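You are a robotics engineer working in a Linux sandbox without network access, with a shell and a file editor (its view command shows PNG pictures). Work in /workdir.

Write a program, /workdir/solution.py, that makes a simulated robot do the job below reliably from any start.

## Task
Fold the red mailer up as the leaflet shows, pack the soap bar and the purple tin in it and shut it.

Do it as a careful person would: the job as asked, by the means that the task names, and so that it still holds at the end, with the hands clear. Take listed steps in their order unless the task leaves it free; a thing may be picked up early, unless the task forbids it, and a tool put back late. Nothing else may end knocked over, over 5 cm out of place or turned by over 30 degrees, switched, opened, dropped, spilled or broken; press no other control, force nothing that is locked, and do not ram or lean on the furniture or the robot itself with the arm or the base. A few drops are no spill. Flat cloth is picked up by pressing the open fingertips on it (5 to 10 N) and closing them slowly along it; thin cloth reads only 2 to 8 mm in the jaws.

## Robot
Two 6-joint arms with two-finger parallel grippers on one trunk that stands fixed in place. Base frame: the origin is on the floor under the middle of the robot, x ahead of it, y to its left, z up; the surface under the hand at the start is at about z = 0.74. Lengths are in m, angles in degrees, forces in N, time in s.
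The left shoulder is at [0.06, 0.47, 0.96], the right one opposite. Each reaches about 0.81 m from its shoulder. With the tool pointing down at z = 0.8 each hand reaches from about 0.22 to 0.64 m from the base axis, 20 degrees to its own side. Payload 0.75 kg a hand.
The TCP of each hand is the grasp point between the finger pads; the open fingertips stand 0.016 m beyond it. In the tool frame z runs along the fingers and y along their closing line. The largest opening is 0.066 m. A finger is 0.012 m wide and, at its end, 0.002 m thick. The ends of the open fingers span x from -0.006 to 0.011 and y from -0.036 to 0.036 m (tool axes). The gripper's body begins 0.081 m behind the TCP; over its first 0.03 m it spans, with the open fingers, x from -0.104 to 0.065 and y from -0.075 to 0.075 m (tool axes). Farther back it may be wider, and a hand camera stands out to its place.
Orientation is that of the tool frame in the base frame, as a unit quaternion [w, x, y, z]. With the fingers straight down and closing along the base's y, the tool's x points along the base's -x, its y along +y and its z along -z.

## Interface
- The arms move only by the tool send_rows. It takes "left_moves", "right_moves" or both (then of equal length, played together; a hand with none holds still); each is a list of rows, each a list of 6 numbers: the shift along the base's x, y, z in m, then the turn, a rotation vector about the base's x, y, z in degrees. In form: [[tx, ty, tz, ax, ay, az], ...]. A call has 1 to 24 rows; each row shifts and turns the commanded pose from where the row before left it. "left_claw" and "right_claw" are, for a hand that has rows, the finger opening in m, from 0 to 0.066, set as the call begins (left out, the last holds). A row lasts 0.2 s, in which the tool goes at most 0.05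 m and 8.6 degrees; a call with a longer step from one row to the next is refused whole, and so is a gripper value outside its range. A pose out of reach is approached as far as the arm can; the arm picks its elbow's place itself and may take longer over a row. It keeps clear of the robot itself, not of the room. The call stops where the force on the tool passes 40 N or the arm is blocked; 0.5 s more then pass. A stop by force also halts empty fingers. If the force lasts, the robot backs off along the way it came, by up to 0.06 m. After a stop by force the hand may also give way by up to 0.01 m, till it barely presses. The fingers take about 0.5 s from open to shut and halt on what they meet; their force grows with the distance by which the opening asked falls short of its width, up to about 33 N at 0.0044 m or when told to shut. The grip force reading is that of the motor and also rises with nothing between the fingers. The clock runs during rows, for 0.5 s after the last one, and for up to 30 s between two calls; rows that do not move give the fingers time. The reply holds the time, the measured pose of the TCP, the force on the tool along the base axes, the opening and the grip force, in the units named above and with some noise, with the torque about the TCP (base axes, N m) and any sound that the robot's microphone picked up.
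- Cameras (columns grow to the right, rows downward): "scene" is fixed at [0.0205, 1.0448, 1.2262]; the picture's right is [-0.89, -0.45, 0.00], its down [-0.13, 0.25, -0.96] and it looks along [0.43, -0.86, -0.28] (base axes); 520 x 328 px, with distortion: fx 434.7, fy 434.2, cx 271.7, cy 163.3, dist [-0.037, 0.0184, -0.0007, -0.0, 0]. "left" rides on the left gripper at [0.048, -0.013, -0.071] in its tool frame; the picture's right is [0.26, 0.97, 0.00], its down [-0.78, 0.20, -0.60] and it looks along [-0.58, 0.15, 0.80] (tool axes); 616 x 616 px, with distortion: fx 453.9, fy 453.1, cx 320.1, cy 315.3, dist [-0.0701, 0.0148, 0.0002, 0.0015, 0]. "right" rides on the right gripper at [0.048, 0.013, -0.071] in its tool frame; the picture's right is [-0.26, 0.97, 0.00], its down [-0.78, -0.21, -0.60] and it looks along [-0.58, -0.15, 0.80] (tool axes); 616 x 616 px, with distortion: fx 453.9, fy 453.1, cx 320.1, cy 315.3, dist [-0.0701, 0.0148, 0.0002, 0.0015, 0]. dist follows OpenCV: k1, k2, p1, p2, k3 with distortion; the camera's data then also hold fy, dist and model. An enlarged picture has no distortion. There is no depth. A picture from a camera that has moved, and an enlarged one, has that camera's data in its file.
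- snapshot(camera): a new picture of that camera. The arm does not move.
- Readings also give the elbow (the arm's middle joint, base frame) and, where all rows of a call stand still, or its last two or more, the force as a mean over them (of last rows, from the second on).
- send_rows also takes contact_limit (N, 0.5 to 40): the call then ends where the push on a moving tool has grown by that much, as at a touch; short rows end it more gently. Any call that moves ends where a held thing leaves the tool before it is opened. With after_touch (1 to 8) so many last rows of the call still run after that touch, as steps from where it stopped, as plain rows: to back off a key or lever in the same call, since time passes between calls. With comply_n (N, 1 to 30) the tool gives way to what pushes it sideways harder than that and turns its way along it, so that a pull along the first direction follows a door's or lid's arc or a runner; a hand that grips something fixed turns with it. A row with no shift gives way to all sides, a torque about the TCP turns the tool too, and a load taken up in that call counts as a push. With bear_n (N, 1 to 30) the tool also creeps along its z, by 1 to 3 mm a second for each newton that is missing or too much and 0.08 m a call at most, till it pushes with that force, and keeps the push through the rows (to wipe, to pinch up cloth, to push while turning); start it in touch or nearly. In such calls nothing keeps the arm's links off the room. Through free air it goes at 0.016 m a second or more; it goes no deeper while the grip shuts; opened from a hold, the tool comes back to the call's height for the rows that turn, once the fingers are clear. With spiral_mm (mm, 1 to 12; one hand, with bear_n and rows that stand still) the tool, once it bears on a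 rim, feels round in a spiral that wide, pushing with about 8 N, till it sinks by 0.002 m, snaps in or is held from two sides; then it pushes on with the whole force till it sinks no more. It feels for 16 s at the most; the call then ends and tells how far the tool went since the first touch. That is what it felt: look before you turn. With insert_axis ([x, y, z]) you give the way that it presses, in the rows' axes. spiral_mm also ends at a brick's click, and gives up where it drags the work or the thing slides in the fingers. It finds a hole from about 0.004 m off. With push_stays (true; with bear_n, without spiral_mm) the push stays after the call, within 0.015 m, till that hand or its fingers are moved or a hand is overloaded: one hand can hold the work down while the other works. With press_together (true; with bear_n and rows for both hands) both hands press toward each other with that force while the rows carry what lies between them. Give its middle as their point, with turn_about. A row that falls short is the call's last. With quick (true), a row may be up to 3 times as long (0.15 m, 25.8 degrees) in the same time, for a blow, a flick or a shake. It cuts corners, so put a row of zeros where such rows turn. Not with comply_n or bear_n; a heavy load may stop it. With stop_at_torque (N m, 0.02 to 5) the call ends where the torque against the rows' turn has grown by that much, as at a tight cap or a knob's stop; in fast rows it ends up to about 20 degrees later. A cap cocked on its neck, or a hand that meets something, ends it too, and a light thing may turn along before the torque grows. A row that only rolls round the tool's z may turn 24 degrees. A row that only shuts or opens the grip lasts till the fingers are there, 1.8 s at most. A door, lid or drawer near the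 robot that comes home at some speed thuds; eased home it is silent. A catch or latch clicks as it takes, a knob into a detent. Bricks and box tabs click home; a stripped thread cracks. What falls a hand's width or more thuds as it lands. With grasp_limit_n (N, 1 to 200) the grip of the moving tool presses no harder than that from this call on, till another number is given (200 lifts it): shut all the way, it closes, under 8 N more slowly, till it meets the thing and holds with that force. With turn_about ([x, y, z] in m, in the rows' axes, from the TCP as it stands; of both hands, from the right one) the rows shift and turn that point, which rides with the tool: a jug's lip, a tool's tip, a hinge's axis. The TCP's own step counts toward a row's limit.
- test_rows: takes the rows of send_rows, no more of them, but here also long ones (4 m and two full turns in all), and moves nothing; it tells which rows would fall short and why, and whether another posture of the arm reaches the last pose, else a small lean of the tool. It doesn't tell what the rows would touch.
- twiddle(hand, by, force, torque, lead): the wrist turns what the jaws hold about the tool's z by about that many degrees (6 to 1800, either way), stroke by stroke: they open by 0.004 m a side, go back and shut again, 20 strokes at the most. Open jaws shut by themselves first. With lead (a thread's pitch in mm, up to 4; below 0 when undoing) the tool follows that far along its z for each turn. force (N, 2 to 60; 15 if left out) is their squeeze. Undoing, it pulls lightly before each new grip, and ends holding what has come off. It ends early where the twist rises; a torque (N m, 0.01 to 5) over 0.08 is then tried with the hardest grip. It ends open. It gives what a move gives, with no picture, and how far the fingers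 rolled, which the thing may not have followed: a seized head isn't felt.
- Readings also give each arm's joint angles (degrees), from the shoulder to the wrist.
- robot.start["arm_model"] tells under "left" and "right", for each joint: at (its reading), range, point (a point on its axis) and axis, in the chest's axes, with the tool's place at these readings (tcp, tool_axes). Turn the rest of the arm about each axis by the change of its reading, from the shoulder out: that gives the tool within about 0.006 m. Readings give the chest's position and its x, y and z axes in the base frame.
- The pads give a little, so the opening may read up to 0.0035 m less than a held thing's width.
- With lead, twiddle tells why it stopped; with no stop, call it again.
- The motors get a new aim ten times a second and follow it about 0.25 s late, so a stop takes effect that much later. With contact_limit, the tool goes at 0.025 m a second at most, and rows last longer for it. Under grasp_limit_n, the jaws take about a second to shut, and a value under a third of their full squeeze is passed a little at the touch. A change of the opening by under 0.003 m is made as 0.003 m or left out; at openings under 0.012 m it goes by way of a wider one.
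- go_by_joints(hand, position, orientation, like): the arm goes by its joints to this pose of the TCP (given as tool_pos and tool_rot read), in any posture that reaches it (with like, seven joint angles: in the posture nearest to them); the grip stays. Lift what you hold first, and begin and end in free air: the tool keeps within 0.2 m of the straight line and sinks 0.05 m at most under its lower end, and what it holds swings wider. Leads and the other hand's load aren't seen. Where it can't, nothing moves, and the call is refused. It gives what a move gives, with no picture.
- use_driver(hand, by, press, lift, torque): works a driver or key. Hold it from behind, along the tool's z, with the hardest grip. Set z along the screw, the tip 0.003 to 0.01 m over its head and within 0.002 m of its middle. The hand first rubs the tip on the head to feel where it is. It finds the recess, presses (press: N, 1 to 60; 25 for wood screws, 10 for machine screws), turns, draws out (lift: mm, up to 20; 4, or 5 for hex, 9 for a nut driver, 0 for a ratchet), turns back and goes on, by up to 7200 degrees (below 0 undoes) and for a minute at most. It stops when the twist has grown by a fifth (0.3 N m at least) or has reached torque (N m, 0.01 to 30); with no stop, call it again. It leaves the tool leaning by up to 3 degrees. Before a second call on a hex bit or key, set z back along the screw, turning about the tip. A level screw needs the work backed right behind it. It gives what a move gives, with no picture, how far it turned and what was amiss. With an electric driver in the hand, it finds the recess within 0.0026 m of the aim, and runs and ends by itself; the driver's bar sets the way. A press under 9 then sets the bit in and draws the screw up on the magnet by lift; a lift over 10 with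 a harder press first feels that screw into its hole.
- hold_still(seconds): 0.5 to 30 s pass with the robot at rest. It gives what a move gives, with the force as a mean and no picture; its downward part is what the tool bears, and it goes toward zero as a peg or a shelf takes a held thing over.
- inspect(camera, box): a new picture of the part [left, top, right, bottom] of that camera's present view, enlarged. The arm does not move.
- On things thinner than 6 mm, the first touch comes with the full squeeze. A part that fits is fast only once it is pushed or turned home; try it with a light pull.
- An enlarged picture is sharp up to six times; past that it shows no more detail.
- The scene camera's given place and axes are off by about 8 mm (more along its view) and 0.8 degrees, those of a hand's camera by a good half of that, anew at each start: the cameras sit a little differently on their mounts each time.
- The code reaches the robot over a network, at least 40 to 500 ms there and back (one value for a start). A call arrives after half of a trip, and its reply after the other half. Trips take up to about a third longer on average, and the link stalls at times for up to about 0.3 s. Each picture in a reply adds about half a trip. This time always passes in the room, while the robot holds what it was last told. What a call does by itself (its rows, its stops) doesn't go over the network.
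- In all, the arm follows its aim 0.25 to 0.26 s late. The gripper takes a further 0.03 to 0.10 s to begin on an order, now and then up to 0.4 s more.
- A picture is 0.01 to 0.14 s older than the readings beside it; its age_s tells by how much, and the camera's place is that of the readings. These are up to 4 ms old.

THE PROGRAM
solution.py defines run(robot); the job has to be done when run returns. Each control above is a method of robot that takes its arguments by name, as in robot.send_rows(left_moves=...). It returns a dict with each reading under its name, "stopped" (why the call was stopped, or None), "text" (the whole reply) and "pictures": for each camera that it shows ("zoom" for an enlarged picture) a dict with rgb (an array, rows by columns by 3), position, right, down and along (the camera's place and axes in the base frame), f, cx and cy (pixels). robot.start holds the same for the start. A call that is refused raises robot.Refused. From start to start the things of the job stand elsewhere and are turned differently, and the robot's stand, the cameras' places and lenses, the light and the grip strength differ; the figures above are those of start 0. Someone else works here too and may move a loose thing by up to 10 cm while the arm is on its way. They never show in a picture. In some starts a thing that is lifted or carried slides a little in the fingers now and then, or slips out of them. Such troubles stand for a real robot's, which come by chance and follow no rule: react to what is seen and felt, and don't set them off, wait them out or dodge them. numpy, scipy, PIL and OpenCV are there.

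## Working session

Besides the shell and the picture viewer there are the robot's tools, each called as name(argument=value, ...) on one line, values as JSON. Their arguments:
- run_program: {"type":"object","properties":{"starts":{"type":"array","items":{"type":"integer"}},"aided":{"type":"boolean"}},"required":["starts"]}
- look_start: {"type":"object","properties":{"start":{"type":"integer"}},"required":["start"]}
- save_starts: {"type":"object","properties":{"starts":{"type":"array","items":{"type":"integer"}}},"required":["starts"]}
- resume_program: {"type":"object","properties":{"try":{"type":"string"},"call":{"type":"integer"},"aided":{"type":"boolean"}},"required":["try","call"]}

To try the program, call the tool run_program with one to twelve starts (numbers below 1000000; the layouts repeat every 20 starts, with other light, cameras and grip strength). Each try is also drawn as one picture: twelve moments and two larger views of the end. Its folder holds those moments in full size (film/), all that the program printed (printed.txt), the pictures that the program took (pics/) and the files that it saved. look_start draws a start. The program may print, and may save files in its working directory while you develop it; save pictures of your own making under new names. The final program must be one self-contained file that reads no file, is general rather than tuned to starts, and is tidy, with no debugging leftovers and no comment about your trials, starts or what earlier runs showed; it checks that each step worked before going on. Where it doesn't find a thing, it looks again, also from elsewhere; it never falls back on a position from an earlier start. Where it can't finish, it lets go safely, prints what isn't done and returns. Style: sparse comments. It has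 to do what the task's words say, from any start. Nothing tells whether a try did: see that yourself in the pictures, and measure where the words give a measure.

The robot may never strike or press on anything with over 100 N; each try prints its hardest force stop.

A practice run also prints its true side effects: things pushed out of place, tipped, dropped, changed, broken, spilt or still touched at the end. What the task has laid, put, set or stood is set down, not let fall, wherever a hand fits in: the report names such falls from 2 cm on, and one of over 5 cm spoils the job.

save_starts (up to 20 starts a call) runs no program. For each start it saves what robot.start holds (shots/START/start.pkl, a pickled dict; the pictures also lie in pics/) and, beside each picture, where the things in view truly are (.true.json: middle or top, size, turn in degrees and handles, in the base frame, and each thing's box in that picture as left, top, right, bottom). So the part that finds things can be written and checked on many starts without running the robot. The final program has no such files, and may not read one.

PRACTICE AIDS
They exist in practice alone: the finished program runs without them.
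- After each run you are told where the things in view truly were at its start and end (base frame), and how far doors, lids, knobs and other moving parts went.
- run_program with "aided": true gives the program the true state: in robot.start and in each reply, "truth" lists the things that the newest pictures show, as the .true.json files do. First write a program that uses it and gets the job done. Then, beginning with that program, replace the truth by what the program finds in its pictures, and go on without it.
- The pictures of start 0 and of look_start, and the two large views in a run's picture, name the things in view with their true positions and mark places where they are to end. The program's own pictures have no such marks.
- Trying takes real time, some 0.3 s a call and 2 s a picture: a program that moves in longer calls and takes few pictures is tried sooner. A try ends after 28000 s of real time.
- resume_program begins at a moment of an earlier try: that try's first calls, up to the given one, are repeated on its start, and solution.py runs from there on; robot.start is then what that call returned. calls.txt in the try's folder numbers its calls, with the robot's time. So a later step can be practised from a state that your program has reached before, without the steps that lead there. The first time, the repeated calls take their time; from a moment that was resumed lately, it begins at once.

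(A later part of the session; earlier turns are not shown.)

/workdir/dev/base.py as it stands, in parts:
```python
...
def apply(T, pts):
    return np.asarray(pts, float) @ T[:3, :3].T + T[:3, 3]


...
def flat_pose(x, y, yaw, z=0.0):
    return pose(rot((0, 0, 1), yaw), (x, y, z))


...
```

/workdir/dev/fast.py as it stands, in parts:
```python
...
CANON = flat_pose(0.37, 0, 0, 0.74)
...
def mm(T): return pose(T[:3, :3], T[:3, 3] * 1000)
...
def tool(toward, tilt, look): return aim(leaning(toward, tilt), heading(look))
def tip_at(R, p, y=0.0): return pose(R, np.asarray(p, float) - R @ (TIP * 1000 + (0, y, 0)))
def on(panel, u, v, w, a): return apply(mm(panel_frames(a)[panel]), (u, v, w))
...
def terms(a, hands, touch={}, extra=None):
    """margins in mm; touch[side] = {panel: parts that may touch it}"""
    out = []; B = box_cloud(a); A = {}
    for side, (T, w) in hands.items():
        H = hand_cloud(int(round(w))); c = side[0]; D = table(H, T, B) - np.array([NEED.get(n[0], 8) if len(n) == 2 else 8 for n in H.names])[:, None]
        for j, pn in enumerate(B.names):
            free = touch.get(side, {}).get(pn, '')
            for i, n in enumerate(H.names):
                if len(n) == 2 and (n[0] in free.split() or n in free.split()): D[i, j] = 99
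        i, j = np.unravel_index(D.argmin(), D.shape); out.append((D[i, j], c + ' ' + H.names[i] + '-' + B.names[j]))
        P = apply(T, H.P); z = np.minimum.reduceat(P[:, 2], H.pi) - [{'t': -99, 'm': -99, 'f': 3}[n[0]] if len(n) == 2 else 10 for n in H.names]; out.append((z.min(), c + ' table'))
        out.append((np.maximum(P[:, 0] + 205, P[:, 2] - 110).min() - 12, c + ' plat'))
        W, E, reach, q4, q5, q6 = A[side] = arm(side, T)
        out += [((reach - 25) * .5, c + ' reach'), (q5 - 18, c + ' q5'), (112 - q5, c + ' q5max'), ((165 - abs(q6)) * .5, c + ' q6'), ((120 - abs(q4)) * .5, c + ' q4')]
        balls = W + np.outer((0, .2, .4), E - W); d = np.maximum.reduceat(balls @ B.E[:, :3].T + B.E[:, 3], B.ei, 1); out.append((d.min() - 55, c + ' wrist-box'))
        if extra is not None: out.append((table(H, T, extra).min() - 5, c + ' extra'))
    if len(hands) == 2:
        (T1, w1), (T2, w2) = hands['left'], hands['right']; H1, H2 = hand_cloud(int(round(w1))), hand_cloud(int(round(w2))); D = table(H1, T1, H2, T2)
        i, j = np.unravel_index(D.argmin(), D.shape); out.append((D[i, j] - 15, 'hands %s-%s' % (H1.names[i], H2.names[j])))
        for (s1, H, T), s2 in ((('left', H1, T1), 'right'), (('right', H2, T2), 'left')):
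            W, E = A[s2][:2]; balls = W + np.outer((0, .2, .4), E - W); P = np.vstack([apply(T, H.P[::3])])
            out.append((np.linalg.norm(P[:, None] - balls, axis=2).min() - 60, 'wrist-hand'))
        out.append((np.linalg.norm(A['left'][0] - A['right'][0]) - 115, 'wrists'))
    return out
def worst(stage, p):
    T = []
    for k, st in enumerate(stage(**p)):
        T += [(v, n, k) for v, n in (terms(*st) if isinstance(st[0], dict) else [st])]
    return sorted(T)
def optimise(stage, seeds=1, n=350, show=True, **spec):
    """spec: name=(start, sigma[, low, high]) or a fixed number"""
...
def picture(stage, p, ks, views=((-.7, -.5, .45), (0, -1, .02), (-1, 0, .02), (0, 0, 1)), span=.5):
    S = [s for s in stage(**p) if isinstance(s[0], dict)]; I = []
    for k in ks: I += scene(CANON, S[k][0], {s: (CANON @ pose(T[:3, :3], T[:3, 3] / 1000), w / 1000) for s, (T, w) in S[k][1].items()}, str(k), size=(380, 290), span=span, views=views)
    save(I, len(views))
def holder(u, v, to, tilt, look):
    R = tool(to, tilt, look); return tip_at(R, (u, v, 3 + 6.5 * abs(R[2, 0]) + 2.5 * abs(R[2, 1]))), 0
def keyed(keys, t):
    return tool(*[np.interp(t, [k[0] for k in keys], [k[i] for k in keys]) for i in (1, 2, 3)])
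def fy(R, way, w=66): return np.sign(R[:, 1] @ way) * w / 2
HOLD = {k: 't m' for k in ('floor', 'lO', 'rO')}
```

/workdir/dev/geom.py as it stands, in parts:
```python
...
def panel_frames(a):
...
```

```bash
cd /workdir; cat > dev/o1.py <<'E'
exec(open('/workdir/dev/fast.py').read())
W0 = dict(F=83)
def wing(hu, hv, ht, hl, hk, look):
    H = holder(hu, hv, ht, hl, hk); R = tool(90, 7, look); y = fy(R, np.array([0, -1., 0]))
    for a in (0, 50):
        A = dict(W0, rW=a); yield A, dict(left=H, right=(tip_at(R, on('rW', 170, -124, 1, A), y), 66)), dict(left={'lid': 't m', 'B': 't m'}, right={'rW': 't m', 'lid': 't'})
    yield (10 - abs(hu - 170) * .2, 'offset')
for look in (0, 180): optimise(wing, 1, 150, hu=(160, 10, 120, 200), hv=(20, 20, -40, 65), ht=(-70, 15), hl=(35, 6), hk=(0, 25), look=look)
def back2(hu, hv, ht, hl, hk, t0, l0, k0, t1, l1, k1, t2, l2, k2, top=100, w=66):
    H = holder(hu, hv, ht, hl, hk); keys = [(5, t0, l0, k0), (50, t1, l1, k1), (100, t2, l2, k2)]
    for a in (0, 8, 25, 50, 75, top):
        R = keyed(keys, a); A = dict(W0, B=a, rW=22 if a == 0 else 35); y = fy(R, np.array([1., -.3, -1]), w); s = '+-'[int(y < 0)]
        tip = on('lid', 128, -80, -2, A) if a else np.array([134., -118, 1.5])
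        yield A, dict(left=H, right=(tip_at(R, tip, y), w)), dict(left=HOLD, right={'rW': 't%s m%s f%s' % (s, s, s), 'lid': 't' + s})
        n = mm(panel_frames(A)['lid'])[:3, 2]; yield ((52 - np.degrees(np.arcsin(-R[:, 2] @ n))) * .5, 'cross')
        if a == 0: yield (10 - 13 * abs(R[2, 0]) * 2, 'roll')
    yield (10 - abs(hv + 80) * .06, 'offset')
optimise(back2, 2, 400, hu=(-10, 10, -40, 35), hv=(0, 20), ht=(-90, 15), hl=(30, 8), hk=(180, 30), t0=(100, 15), l0=(52, 5), k0=(10, 15), t1=(110, 15), l1=(55, 8), k1=(10, 20), t2=(120, 15), l2=(55, 8), k2=(30, 20))
optimise(back2, 2, 400, hu=(-10, 10, -40, 35), hv=(0, 20), ht=(-90, 15), hl=(30, 8), hk=(-90, 50), t0=(100, 15), l0=(52, 5), k0=(190, 15), t1=(110, 15), l1=(55, 8), k1=(190, 20), t2=(120, 15), l2=(55, 8), k2=(210, 20))
def back3(hu, hv, ht, hl, hk, pv, t0, l0, k0, t1, l1, k1, first=52, w=0):
    H = holder(hu, hv, ht, hl, hk); keys = [(first, t0, l0, k0), (110, t1, l1, k1)]
    for a in (first, 70, 90, 110, 125, 140):
        R = keyed(keys, a); A = dict(W0, B=a, rW=22, lid=2 if a == first else -3); y = fy(R, np.array([1., 0, -1]), w)
        yield A, dict(left=H, right=(tip_at(R, on('B', 100, pv, -4, A), y), w)), dict(left=HOLD, right={'B': 't m', 'lid': 't'})
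    yield (10 - abs(hv - pv) * .06, 'offset')
optimise(back3, 3, 400, hu=(-10, 10, -35, 35), hv=(120, 10, 100, 133), ht=(-90, 15), hl=(42, 6), hk=(0, 90), pv=(20, 30, -70, 70), t0=(130, 15), l0=(55, 8), k0=(130, 60), t1=(120, 15), l1=(50, 8), k1=(120, 60))
E
time python3 dev/o1.py
```

```text
wing -13.9 look=0 hu=170 hv=41 ht=-75 hl=34 hk=4 | -14 r reach@1; 10 offset@2; 12 l m+-lW@0; 16 hands rail-rail@1; 16 r m+-lid@0
wing -11.9 look=180 hu=170 hv=41 ht=-76 hl=34 hk=6 | -12 r reach@1; 10 offset@2; 10 r q6@0; 12 l m+-lW@0; 16 hands rail-rail@1
back2 -8.6 hu=-3 hv=-5 ht=-78 hl=37 hk=162 t0=91 l0=51 k0=1 t1=100 l1=36 k1=63 t2=126 l2=44 k2=108 | -7 l cam-lW@11; -2 l wrist-box@11; -1 l q5@0; 0 l block-F@0; 1 r m--lid@7
back2 -5.6 hu=-11 hv=20 ht=-48 hl=20 hk=176 t0=91 l0=48 k0=12 t1=115 l1=49 k1=44 t2=120 l2=78 k2=70 | -4 l cam-lid@11; -1 r t+-lid@11; 2 l rail-lFe@0; 3 r f+-rW@9; 4 offset@13
back2 -7.5 hu=-21 hv=-20 ht=-80 hl=26 hk=-99 t0=85 l0=57 k0=185 t1=95 l1=52 k1=235 t2=118 l2=71 k2=195 | -7 l rail-lid@11; -1 l wrist-box@11; 0 r table@0; 1 l f--F@0; 1 r t--lid@11
back2 -14.7 hu=-10 hv=57 ht=-71 hl=13 hk=9 t0=114 l0=43 k0=165 t1=114 l1=56 k1=223 t2=124 l2=62 k2=209 | -14 l block-lW@11; -8 l wrist-box@11; -3 r m--lid@11; -3 r q6@5; -3 r f--lid@9
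back3 -21.3 hu=-9 hv=112 ht=-78 hl=47 hk=-7 pv=-12 t0=129 l0=61 k0=100 t1=125 l1=70 k1=140 | -20 r rail-rW@0; -14 r reach@0; -11 r table@5; -10 r rail-rBe@5; -5 l rail-lW@3
back3 -24.5 hu=-13 hv=126 ht=-90 hl=33 hk=73 pv=44 t0=124 l0=61 k0=154 t1=125 l1=53 k1=181 | -21 r rail-tuck@0; -21 r block-lid@2; -19 r reach@0; -15 r wrist-box@0; -9 l cam-lW@4
back3 -17.3 hu=-17 hv=124 ht=-85 hl=30 hk=136 pv=-15 t0=114 l0=65 k0=81 t1=131 l1=69 k1=130 | -15 r rail-rW@0; -10 r table@0; -8 l cam-lW@3; -4 l f+-lW@5; 0 r reach@3
real	1m6.500s
user	0m59.857s
sys	0m6.830s
```

```bash
cd /workdir; python3 - <<'E'
s=open('dev/fast.py').read()
s=s.replace("out.append((np.maximum(P[:, 0] + 205, P[:, 2] - 110).min() - 12, c + ' plat'))","Pw = apply(mm(CANON), P); out.append((np.maximum(Pw[:, 0] - 165, Pw[:, 2] - 850).min() - 12, c + ' plat'))")
s=s.replace("""def worst(stage, p):
    T = []
    for k, st in enumerate(stage(**p)):""","""def placed(p):
    p = dict(p); CANON[:] = flat_pose(p.pop('x', 370) / 1000, p.pop('y', 0) / 1000, p.pop('yaw', 0), .74); return p
def worst(stage, p):
    T = []
    for k, st in enumerate(stage(**placed(p))):""")
s=s.replace("S = [s for s in stage(**p) if","S = [s for s in stage(**placed(p)) if")
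s="import os; os.environ['OMP_NUM_THREADS'] = os.environ['OPENBLAS_NUM_THREADS'] = '1'\n"+s
open('dev/fast.py','w').write(s)
E
cat > dev/o1.py <<'E'
exec(open('/workdir/dev/fast.py').read())
def back2(hu, hv, ht, hl, hk, t0, l0, k0, t1, l1, k1, t2, l2, k2, top=100, w=66, F=0):
    H = holder(hu, hv, ht, hl, hk); keys = [(5, t0, l0, k0), (50, t1, l1, k1), (100, t2, l2, k2)]
    for a in (0, 8, 30, 55, 80, top):
        R = keyed(keys, a); A = dict(F=F, B=a, rW=22 if a == 0 else 35); y = fy(R, np.array([1., -.3, -1]), w); s = '+-'[int(y < 0)]
        tip = on('lid', 128, -80, -2, A) if a else np.array([134., -118, 1.5])
        yield A, dict(left=H, right=(tip_at(R, tip, y), w)), dict(left=HOLD, right={'rW': 't%s m%s f%s' % (s, s, s), 'lid': 't%s m%s' % (s, s)})
        n = mm(panel_frames(A)['lid'])[:3, 2]; yield ((62 - np.degrees(np.arcsin(-R[:, 2] @ n))) * .5, 'cross')
        if a == 0: yield (12 - 13 * abs(R[2, 0]) * 2, 'roll')
    yield (16 - abs(hv + 80) * .06, 'offset')
def back3(hu, hv, ht, hl, hk, pv0, pv, t0, l0, k0, t1, l1, k1, first=52, w=0, F=0, r0=110):
    H = holder(hu, hv, ht, hl, hk); keys = [(first, t0, l0, k0), (110, t1, l1, k1)]
    for a in (first, 70, 90, 110, 125, 140):
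        R = keyed(keys, a); A = dict(F=F, B=a, rW=22, lid=0 if a == first else -2); y = fy(R, np.array([1., 0, -1]), w)
        yield A, dict(left=H, right=(tip_at(R, on('B', np.interp(a, (first, 95), (r0, 104)), np.interp(a, (first, 95), (pv0, pv)), -4, A), y), w)), dict(left=HOLD, right={'B': 't m', 'lid': 't m', 'rW': 't m'})
    yield (16 - abs(hv - pv) * .06, 'offset')
PL = dict(x=(370, 15, 330, 430), y=(0, 30, -80, 80), yaw=(-25, 20))
if sys.argv[1] == 'a':
  for F in (0, 83):
    optimise(back2, 2, 500, hu=(-25, 10, -46, 35), hv=(10, 20, -70, 75), ht=(-70, 15), hl=(30, 8), hk=(180, 50), t0=(95, 15), l0=(50, 5), k0=(10, 15), t1=(110, 15), l1=(50, 8), k1=(45, 20), t2=(125, 15), l2=(55, 8), k2=(80, 20), F=F, **PL)
else:
  for F in (0, 83):
    optimise(back3, 2, 500, hu=(-25, 10, -45, 35), hv=(124, 10, 100, 133), ht=(-85, 15), hl=(38, 6), hk=(140, 60), pv0=(-50, 20, -80, 70), pv=(0, 30, -70, 70), t0=(130, 15), l0=(62, 8), k0=(100, 40), t1=(135, 15), l1=(60, 8), k1=(130, 40), r0=(112, 6, 100, 130), F=F, **PL)
E
(python3 dev/o1.py a > /tmp/a.txt & python3 dev/o1.py b > /tmp/b.txt; wait); cat /tmp/a.txt /tmp/b.txt
```

```text
back2 2.4 F=0 hu=-26 hv=0 ht=-68 hl=36 hk=138 t0=104 l0=45 k0=13 t1=115 l1=66 k1=30 t2=117 l2=43 k2=116 x=369 y=-37 yaw=-30 | 7 l rail-lW@11; 8 cross@1; 9 r table@0; 9 r f--lid@11; 10 l m+-F@0
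back2 3.7 F=0 hu=-22 hv=30 ht=-15 hl=18 hk=182 t0=101 l0=46 k0=11 t1=121 l1=69 k1=59 t2=122 l2=44 k2=119 x=363 y=-4 yaw=-11 | 8 r table@0; 9 cross@1; 9 offset@13; 10 r f--lid@11; 10 r m--B@3
back2 -5.7 F=83 hu=-18 hv=50 ht=-76 hl=33 hk=174 t0=104 l0=40 k0=-12 t1=129 l1=66 k1=76 t2=110 l2=51 k2=83 x=365 y=37 yaw=-26 | -4 l cam-lW@11; 0 l f+-F@0; 5 r f+-rW@11; 6 cross@1; 6 roll@2
back2 -6.7 F=83 hu=-10 hv=26 ht=-52 hl=12 hk=256 t0=123 l0=56 k0=32 t1=97 l1=66 k1=94 t2=134 l2=40 k2=85 x=337 y=-29 yaw=-4 | -7 l rail-lid@11; -3 l wrist-box@11; 2 r f+-lid@11; 2 hands block-t+@11; 2 r table@0
back3 -2.8 F=0 hu=-32 hv=128 ht=-82 hl=37 hk=72 pv0=-80 pv=-61 t0=147 l0=66 k0=76 t1=155 l1=62 k1=158 r0=119 x=373 y=27 yaw=-33 | 1 r f+-lid@0; 3 l rail-lW@3; 3 r table@0; 4 r rail-tuck@1; 4 l m+-lT@0
back3 -3.1 F=0 hu=-8 hv=132 ht=-88 hl=37 hk=114 pv0=-80 pv=-56 t0=142 l0=69 k0=93 t1=146 l1=52 k1=113 r0=129 x=371 y=31 yaw=-37 | 2 r f+-rW@0; 2 r f+-lid@1; 3 l t--lT@0; 3 r table@0; 5 offset@6
back3 -3.3 F=83 hu=-30 hv=129 ht=-87 hl=39 hk=97 pv0=-80 pv=-56 t0=146 l0=66 k0=73 t1=146 l1=60 k1=151 r0=118 x=383 y=20 yaw=-26 | 1 r f+-lid@0; 1 l cam-lW@4; 3 r rail-tuck@1; 3 r table@0; 4 l t--lT@0
back3 -3.1 F=83 hu=-8 hv=132 ht=-88 hl=37 hk=114 pv0=-80 pv=-56 t0=142 l0=69 k0=93 t1=146 l1=52 k1=113 r0=129 x=371 y=31 yaw=-37 | 2 r f+-rW@0; 2 r f+-lid@1; 3 l t--lT@0; 3 r table@0; 5 offset@6
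```

```bash
cd /workdir; python3 - <<'E'
s=open('dev/o1.py').read()
a=s.index("PL = ")
s=s[:a]+'''PL = dict(x=362, y=-5, yaw=int(sys.argv[1]))
optimise(back2, 1, 600, hu=(-18, 10, -46, 35), hv=(45, 20, -70, 75), ht=(-60, 15), hl=(28, 8), hk=(178, 30), t0=(101, 10), l0=(46, 4), k0=(11, 10), t1=(121, 15), l1=(66, 8), k1=(60, 20), t2=(120, 15), l2=(48, 8), k2=(110, 20), F=83, top=100, **PL)
optimise(back3, 2, 500, hu=(-25, 10, -45, 35), hv=(128, 10, 100, 132), ht=(-85, 10), hl=(38, 4), hk=(100, 30), pv0=(-70, 20, -80, 70), pv=(-45, 20, -70, 70), t0=(138, 10), l0=(72, 8, 40, 88), k0=(90, 30), t1=(140, 15), l1=(60, 8), k1=(140, 30), r0=(118, 6, 100, 125), F=83, first=57, **PL)
'''
open('dev/o1.py','w').write(s)
E
(python3 dev/o1.py 0 > /tmp/a.txt & python3 dev/o1.py -12 > /tmp/b.txt; wait); cat /tmp/a.txt /tmp/b.txt
```

```text
back2 -4.9 F=83 top=100 x=362 y=-5 yaw=0 hu=-13 hv=18 ht=-51 hl=20 hk=177 t0=104 l0=46 k0=14 t1=109 l1=71 k1=60 t2=121 l2=50 k2=130 | -3 l cam-lid@11; 1 l f--F@0; 8 r table@0; 9 cross@1; 10 r f--lid@11
back3 -3.5 F=83 first=57 x=362 y=-5 yaw=0 hu=-13 hv=128 ht=-87 hl=39 hk=118 pv0=-80 pv=-60 t0=130 l0=66 k0=142 t1=134 l1=62 k1=140 r0=107 | 1 r f--rW@0; 2 r m+-rBe@1; 3 l cam-lW@3; 3 l m--lT@0; 4 r reach@0
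back3 -3.3 F=83 first=57 x=362 y=-5 yaw=0 hu=-9 hv=131 ht=-87 hl=37 hk=115 pv0=-80 pv=-70 t0=126 l0=72 k0=137 t1=141 l1=51 k1=146 r0=125 | 3 l cam-lW@3; 3 l t--lT@0; 3 r f+-rW@1; 3 r f--rW@0; 4 offset@6
back2 -4.5 F=83 top=100 x=362 y=-5 yaw=-12 hu=-9 hv=73 ht=-69 hl=41 hk=170 t0=124 l0=48 k0=34 t1=118 l1=67 k1=58 t2=126 l2=46 k2=123 | -2 l cam-lW@11; 1 l f+-lFe@0; 6 l q5@0; 7 offset@13; 7 r table@0
back3 -2.6 F=83 first=57 x=362 y=-5 yaw=-12 hu=-31 hv=129 ht=-85 hl=39 hk=97 pv0=-80 pv=-40 t0=143 l0=68 k0=82 t1=145 l1=62 k1=145 r0=125 | 1 l cam-lW@4; 3 r f+-lid@1; 4 l f+-lFe@0; 6 offset@6; 7 r f+-rW@2
back3 -2.5 F=83 first=57 x=362 y=-5 yaw=-12 hu=-13 hv=132 ht=-81 hl=37 hk=125 pv0=-80 pv=-63 t0=137 l0=77 k0=137 t1=159 l1=47 k1=160 r0=125 | 3 l t--lT@0; 4 offset@6; 6 r f+-rW@1; 6 r table@0; 6 r m+-rBe@2
```

```bash
cd /workdir; ls; ls dev; wc -l dev/*.py
```

```text
__pycache__
dev
pics
runs
shots
solution.py
start0
base.py
box.py
cam.py
dbg.py
dry.py
exp1.py
exp2.py
exp3.py
exp4.py
exp5.py
exp6.py
exp7.py
fast.py
g1.py
geo1.py
geom.py
hand.py
jfit.py
job.py
jrec.py
last.sh
mk.sh
mont.py
o1.py
rec.py
resume.txt
t1.py
t2.py
t3.py
t4.py
t5.py
t6.py
t7.py
tape.py
true_poses.npy
x1.py
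x2.py
xhead.py
  113 dev/base.py
   35 dev/box.py
   36 dev/cam.py
   68 dev/dbg.py
   58 dev/dry.py
   32 dev/exp1.py
   23 dev/exp2.py
   28 dev/exp3.py
   29 dev/exp4.py
   23 dev/exp5.py
   15 dev/exp6.py
   43 dev/exp7.py
  117 dev/fast.py
   10 dev/g1.py
   28 dev/geo1.py
  123 dev/geom.py
  181 dev/hand.py
   28 dev/jfit.py
  135 dev/job.py
   32 dev/jrec.py
   18 dev/mont.py
   19 dev/o1.py
   30 dev/rec.py
   13 dev/t1.py
   72 dev/t2.py
   35 dev/t3.py
   10 dev/t4.py
   35 dev/t5.py
   14 dev/t6.py
   13 dev/t7.py
   19 dev/tape.py
   15 dev/x1.py
   37 dev/x2.py
   18 dev/xhead.py
 1505 total
```

```bash
cd /workdir; cat dev/base.py dev/cam.py dev/hand.py dev/box.py
```

```text
import numpy as np
import cv2
from scipy.spatial.transform import Rotation as Rot

SIDES = ('left', 'right')


def unit(v):
    v = np.asarray(v, float)
    return v / np.linalg.norm(v)


def rot(axis, deg):
    return Rot.from_rotvec(unit(axis) * np.radians(deg)).as_matrix()


def rotvec(R):
    return Rot.from_matrix(R).as_rotvec()


def from_rotvec(v):
    return Rot.from_rotvec(v).as_matrix()


def pose(R=None, p=(0, 0, 0)):
    T = np.eye(4)
    if R is not None:
        T[:3, :3] = R
    T[:3, 3] = p
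    return T


def inv(T):
    return pose(T[:3, :3].T, -T[:3, :3].T @ T[:3, 3])


def apply(T, pts):
    return np.asarray(pts, float) @ T[:3, :3].T + T[:3, 3]


def about(point, axis, deg):
    R = rot(axis, deg)
    return pose(R, np.asarray(point, float) - R @ np.asarray(point, float))


def flat_pose(x, y, yaw, z=0.0):
    return pose(rot((0, 0, 1), yaw), (x, y, z))


def yaw_of(T):
    return np.degrees(np.arctan2(T[1, 0], T[0, 0]))


def wrap(deg):
    return (deg + 180.0) % 360.0 - 180.0


def aim(along, look):
    """Tool axes with z along `along` and the camera looking toward `look`."""
    z = unit(along)
    x = -np.asarray(look, float)
    x = unit(x - z * (x @ z))
    return np.column_stack([x, np.cross(z, x), z])


def heading(deg):
    return np.array([np.cos(np.radians(deg)), np.sin(np.radians(deg)), 0.0])


def leaning(toward, tilt):
    return heading(toward) * np.sin(np.radians(tilt)) - np.array([0, 0, np.cos(np.radians(tilt))])


def read_pose(reply, side):
    w, x, y, z = reply[side + '_tool_rot']
    return pose(Rot.from_quat([x, y, z, w]).as_matrix(), reply[side + '_tool_pos'])


class Chain:
    def __init__(self, start, side):
        m = start['arm_model'][side]
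        keep = [i for i, a in enumerate(m['axis']) if np.linalg.norm(a) > 0.5]
        self.keep = keep
        chest = pose(np.array(start['chest axes']).T, start['chest position'])
        self.at = np.array(m['at'])[keep]
        self.range = np.array(m['range'])[keep]
        self.point = apply(chest, np.array(m['point'])[keep])
        self.axis = np.array([unit(chest[:3, :3] @ m['axis'][i]) for i in keep])
        self.home = chest @ pose(Rot.from_matrix(np.array(m['tool_axes']).T).as_matrix(), m['tcp'])

    def frames(self, q):
        T = np.eye(4)
        pts, axes = [], []
        for p, a, d in zip(self.point, self.axis, np.asarray(q) - self.at):
            pts.append(apply(T, p))
            axes.append(T[:3, :3] @ a)
            T = T @ about(p, a, d)
        return T @ self.home, np.array(pts), np.array(axes)

    def jacobian(self, q):
        T, pts, axes = self.frames(q)
        return T, np.vstack([np.cross(axes, T[:3, 3] - pts).T, axes.T])

    def solve(self, goal, q):
        q = np.array(q, float)
        for _ in range(60):
            T, J = self.jacobian(q)
            e = np.r_[goal[:3, 3] - T[:3, 3], rotvec(goal[:3, :3] @ T[:3, :3].T)]
            if np.abs(e).max() < 1e-4:
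                break
            d = J.T @ np.linalg.solve(J @ J.T + 1e-5 * np.eye(6), e)
            q = np.clip(q + np.degrees(d) * min(1, 0.3 / np.abs(d).max()), *self.range.T)
        return q, np.abs(e).max()


class View:
    def __init__(self, pic):
        self.rgb = pic['rgb']
        self.K = np.array([[pic['f'], 0, pic['cx']], [0, pic.get('fy', pic['f']), pic['cy']], [0, 0, 1.0]])
        self.dist = np.zeros(5) if pic.get('dist') is None else np.array(pic['dist'], float)
        axes = np.column_stack([pic['right'], pic['down'], pic['along']])
        self.read = pose(Rot.from_matrix(axes).as_matrix(), pic['position'])
        self.T = self.read.copy()

    def pixels(self, local):
        z = np.maximum(local[..., 2], 1e-3)
        x, y = np.clip(local[..., 0] / z, -1.3, 1.3), np.clip(local[..., 1] / z, -1.3, 1.3)
        k1, k2, p1, p2, k3 = self.dist
        r2 = x * x + y * y
        g = 1 + r2 * (k1 + r2 * (k2 + r2 * k3))
        u = x * g + 2 * p1 * x * y + p2 * (r2 + 2 * x * x)
        v = y * g + p1 * (r2 + 2 * y * y) + 2 * p2 * x * y
        return np.stack([u * self.K[0, 0] + self.K[0, 2], v * self.K[1, 1] + self.K[1, 2]], -1)

    def project(self, pts, T=None):
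        return self.pixels(apply(inv(self.T if T is None else T), pts))

    def rays(self, px):
        n = cv2.undistortPoints(np.asarray(px, float).reshape(-1, 1, 2), self.K, self.dist).reshape(-1, 2)
        return np.column_stack([n, np.ones(len(n))])

    def on_level(self, px, z):
        d = self.rays(px) @ self.T[:3, :3].T
        return self.T[:3, 3] + d * ((z - self.T[2, 3]) / np.minimum(d[:, 2], -1e-3))[:, None]

    def from_above(self, img, frame, span, step, z):
        gx, gy = np.meshgrid(np.arange(span[0], span[1], step), np.arange(span[2], span[3], step))
        px = self.project(apply(frame, np.stack([gx, gy, np.full_like(gx, z)], -1))).astype(np.float32)
        return cv2.remap(img, px[..., 0], px[..., 1], cv2.INTER_LINEAR)


PLAY = np.radians([0.16, 0.5, 0.45, 0.2, 0.25, 0.18])
STIFFNESS = np.array([170.0, 270.0, 450.0, 70.0, 280.0, 50.0])
TIP = np.array([0.0025, 0.0, 0.016])


def blend(A, B, t):
    return pose(from_rotvec(rotvec(B[:3, :3] @ A[:3, :3].T) * t) @ A[:3, :3], A[:3, 3] + (B[:3, 3] - A[:3, 3]) * t)


def gap(A, B):
    return np.r_[B[:3, 3] - A[:3, 3], rotvec(B[:3, :3] @ A[:3, :3].T)]


def shifted(T, d):
    return pose(T[:3, :3], T[:3, 3] + d)


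def at_tip(R, p, y=0.0):
    """Pose of the TCP that puts the fingertip lying `y` along the closing line at `p`."""
    return pose(R, np.asarray(p, float) - R @ (TIP + (0, y, 0)))


class Hand:
    """One arm: its calibration, and the command that makes its soft joints reach a wanted pose."""

    def __init__(self, start, side):
        self.side = side
        self.sign = 1 if side == 'left' else -1
        self.chain = Chain(start, side)
        self.offset = np.zeros(6)
        # What the joints fall short by: a fixed shift, joint biases, droop under the arm's weight, and play.
        self.sag = np.r_[np.zeros(12), np.radians([0, 2.3, 0.3, 2, 1.5, 0]), np.ones(6)]
        self.sag_cov = np.diag(np.r_[np.zeros(6), np.radians([0.3] * 6 + [0, 0.7, 0.7, 1.5, 1.5, 0]), [0.3] * 6] ** 2)
        self.opening = start[side + '_width']
        self.take(start)
        self.resume()

    def take(self, reply):
        s = self.side
        self.read = read_pose(reply, s)
        self.q = self.chain.solve(self.read, np.array(reply[s + '_joint angles'])[self.chain.keep])[0]
        self.force = np.array(reply.get(s + '_mean force', reply[s + '_contact_force']))
        self.width = reply[s + '_width']

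    def pose(self):
        return self.chain.frames(self.q + self.offset)[0]

    def tip(self, y=0.0):
        return apply(self.pose(), TIP + (0, y, 0))

    def miss(self, y=0.0):
        return self.tip(y) - apply(self.goal, TIP + (0, y, 0))

    def posture(self, T):
        """Joint angles for a pose, with the wrist unflipped and clear of its stops."""
        wrist = T[:3, 3] - 0.205 * T[:3, 2] - self.chain.point[0]
        tries = [self.chain.solve(T, [-np.degrees(np.arctan2(wrist[1], wrist[0])), 30, 70, 0, 70, roll]) for roll in (0, -120, 120)]
        return min(tries, key=lambda t: t[1] * 1000 + abs(t[0][3]) / 90 + abs(t[0][5]) / 400)[0]

    def route(self, poses):
        """Straight lines for the fingertip, with the wrist turning the way that its stops allow."""
        path, A, p = [], self.goal, self.q_goal + self.offset
        for B in poses:
            q = self.posture(B)
            n = int(np.abs(q - p).max() / 15) + 1
            for t in np.arange(1, n) / n:
                path.append(at_tip(self.chain.frames(p + (q - p) * t)[0][:3, :3], apply(A, TIP) * (1 - t) + apply(B, TIP) * t))
            path.append(B)
            A, p = B, q
        return path

    def loaded(self):
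        return np.linalg.norm(self.force) > 10

    def sag_map(self, T, J):
        shift = np.eye(6)
        shift[3:, 3:] = T[:3, :3]
        play = PLAY + np.radians([0, 1.45, 0, 0, 0, 0]) * np.abs(J[2])
        return np.hstack([shift, J, -J * J[2], -J * play * self.sense])

    def learn(self):
        T, J = self.chain.jacobian(self.q)
        M = self.sag_map(T, J)
        self.sag_cov[6:12, 6:12] += np.eye(6) * np.radians(0.07) ** 2
        S = M @ self.sag_cov @ M.T + J @ J.T * np.radians(0.2) ** 2 + np.eye(6) * 1e-8
        G = self.sag_cov @ M.T @ np.linalg.inv(S)
        self.sag += G @ (gap(self.command, T) - M @ self.sag)
        self.sag_cov -= G @ M @ self.sag_cov

    def led(self, T, lead):
        return pose(from_rotvec(lead[3:]) @ T[:3, :3], T[:3, 3] + lead[:3])

    def resume(self):
        """At the start and after a stopped call the command is not known, only where the hand is."""
        self.goal, self.q_goal, self.q_led = self.pose(), self.q.copy(), self.q.copy()
        self.sense, self.push = np.zeros(6), np.zeros(3)
        T, J = self.chain.jacobian(self.q)
        self.command = self.led(T, -self.sag_map(T, J) @ self.sag)
        self.sag_cov[:6, :6] += np.diag(np.r_[[0.005] * 3, np.radians([1.5] * 3)] ** 2)

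    def row(self, goal, push):
        q, miss = self.chain.solve(goal, self.q_goal + self.offset)
        if miss > 0.003:
            raise Trouble('the %s hand cannot reach %s' % (self.side, np.round(goal[:3, 3], 3)))
        q -= self.offset
        T, J = self.chain.jacobian(q)
        strain = J.T @ np.r_[push, np.cross(T[:3, :3] @ TIP, push)] / STIFFNESS
        q_led = q + np.degrees(strain)
        self.sense = np.clip(self.sense + (q_led - self.q_led) / 0.15, -1, 1)
        self.goal, self.q_goal, self.q_led, self.push = goal, q, q_led, push
        step = gap(self.command, self.led(T, J @ strain - self.sag_map(T, J) @ self.sag))
        step /= max(1.0, np.linalg.norm(step[:3]) / 0.049, np.degrees(np.linalg.norm(step[3:])) / 8.5)
        self.command = self.led(self.command, step)
        return [float(x) for x in np.r_[step[:3], np.degrees(step[3:])]]


class Trouble(Exception):
    pass


class Arms:
    def __init__(self, robot):
        self.robot = robot
        self.left, self.right = (Hand(robot.start, s) for s in SIDES)
        self.hands = (self.left, self.right)
        self.heard = []

    def move(self, paths, speed=0.15, grip=None, push=None, rest=0, free=False, **extra):
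        """Play lists of poses, one list for each hand; the push goes over to `push` on the way."""
        grip, push = grip or {}, push or {}
        paths = {h: [h.goal] + (p if isinstance(p, list) else [p]) for h, p in paths.items()}
        for h in list(grip) + list(push):
            paths.setdefault(h, [h.goal, h.goal])
        marks = {}
        for h, p in paths.items():
            d = [gap(a, b) for a, b in zip(p, p[1:])]
            marks[h] = np.cumsum([0] + [max(np.linalg.norm(x[:3]) / (0.2 * speed), np.degrees(np.linalg.norm(x[3:])) / 6, 1e-6) for x in d])
        n = int(np.ceil(max([m[-1] for m in marks.values()] + [np.linalg.norm(push[h] - h.push) / 3 for h in push] + [1])))
        rows = {}
        for h, p in paths.items():
            first, last = h.push, np.array(push.get(h, h.push), float)
            rows[h] = []
            for t in list(np.arange(1, n + 1) / n) + [1.0] * rest:
                s = np.interp(t * marks[h][-1], marks[h], np.arange(len(p)))
                i = min(int(s), len(p) - 2)
                rows[h].append(h.row(blend(p[i], p[i + 1], s - i), first + (last - first) * t))
        for k in range(0, n + rest, 24):
            args = {h.side + '_moves': r[k:k + 24] for h, r in rows.items()}
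            if k == 0:
                args.update({h.side + '_claw': float(w) for h, w in grip.items()}, **extra)
            self.take(self.robot.send_rows(**args))
            if self.reply['stopped'] or any('out of reach' in key for key in self.reply):
                for h in self.hands:
                    h.resume()
                return False
        for h, w in grip.items():
            h.opening = w
        if free:
            for h in paths:
                if not h.loaded():
                    h.learn()
        return True

    def wait(self, seconds):
        self.take(self.robot.hold_still(seconds=seconds))

    def take(self, reply):
        self.reply = reply
        for h in self.hands:
            h.take(reply)

    def settle(self, hands, within=0.0012, tries=3):
        for _ in range(tries):
            off = [h for h in hands if np.linalg.norm(h.miss()) > within and not h.loaded()]
            if not off:
                return
            for h in off:
                h.q_led = h.q.copy()
            self.move({h: h.goal for h in off}, rest=1, free=True)


# Mailer, in mm on the flat blank: u toward the lid, v to the left, origin in the middle of the floor.
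BOARD = 3.0
HINGES = {'front': ('floor', (-54, 0), (0, 1, 0)), 'back': ('floor', (54, 0), (0, -1, 0)),
          'lid': ('back', (109, 0), (0, -1, 0)), 'tuck': ('lid', (213.5, 0), (0, -1, 0))}
for _side, _s in (('left ', 1), ('right ', -1)):
    for _name, _parent, _v in (('front ear', 'front', 84.8), ('back ear', 'back', 84.8), ('outer', 'floor', 88.3),
                               ('top', _side + 'outer', 143.4), ('inner', _side + 'top', 150), ('wing', 'lid', 76.9)):
        HINGES[_side + _name] = (_parent, (0, _s * _v), (_s, 0, 0))


def hinge_turn(name, deg):
    _, (u, v), axis = HINGES[name]
    return about(np.array([u, v, BOARD / 2]) / 1000, axis, deg)


class Mailer:
    def __init__(self, place):
        self.place = place
        self.angle = dict.fromkeys(HINGES, 0.0)

    def frame(self, panel='floor', angles=None):
        if panel == 'floor':
            return self.place
        return self.frame(HINGES[panel][0], angles) @ hinge_turn(panel, (angles or {}).get(panel, self.angle[panel]))

    def at(self, u, v, w, panel='floor', angles=None):
        return apply(self.frame(panel, angles), np.array([u, v, w]) / 1000)

    def way(self, u, v, w):
        return self.place[:3, :3] @ np.array([u, v, w], float)

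    def tool(self, toward, tilt, look):
        return self.place[:3, :3] @ aim(leaning(toward, tilt), heading(look))
```

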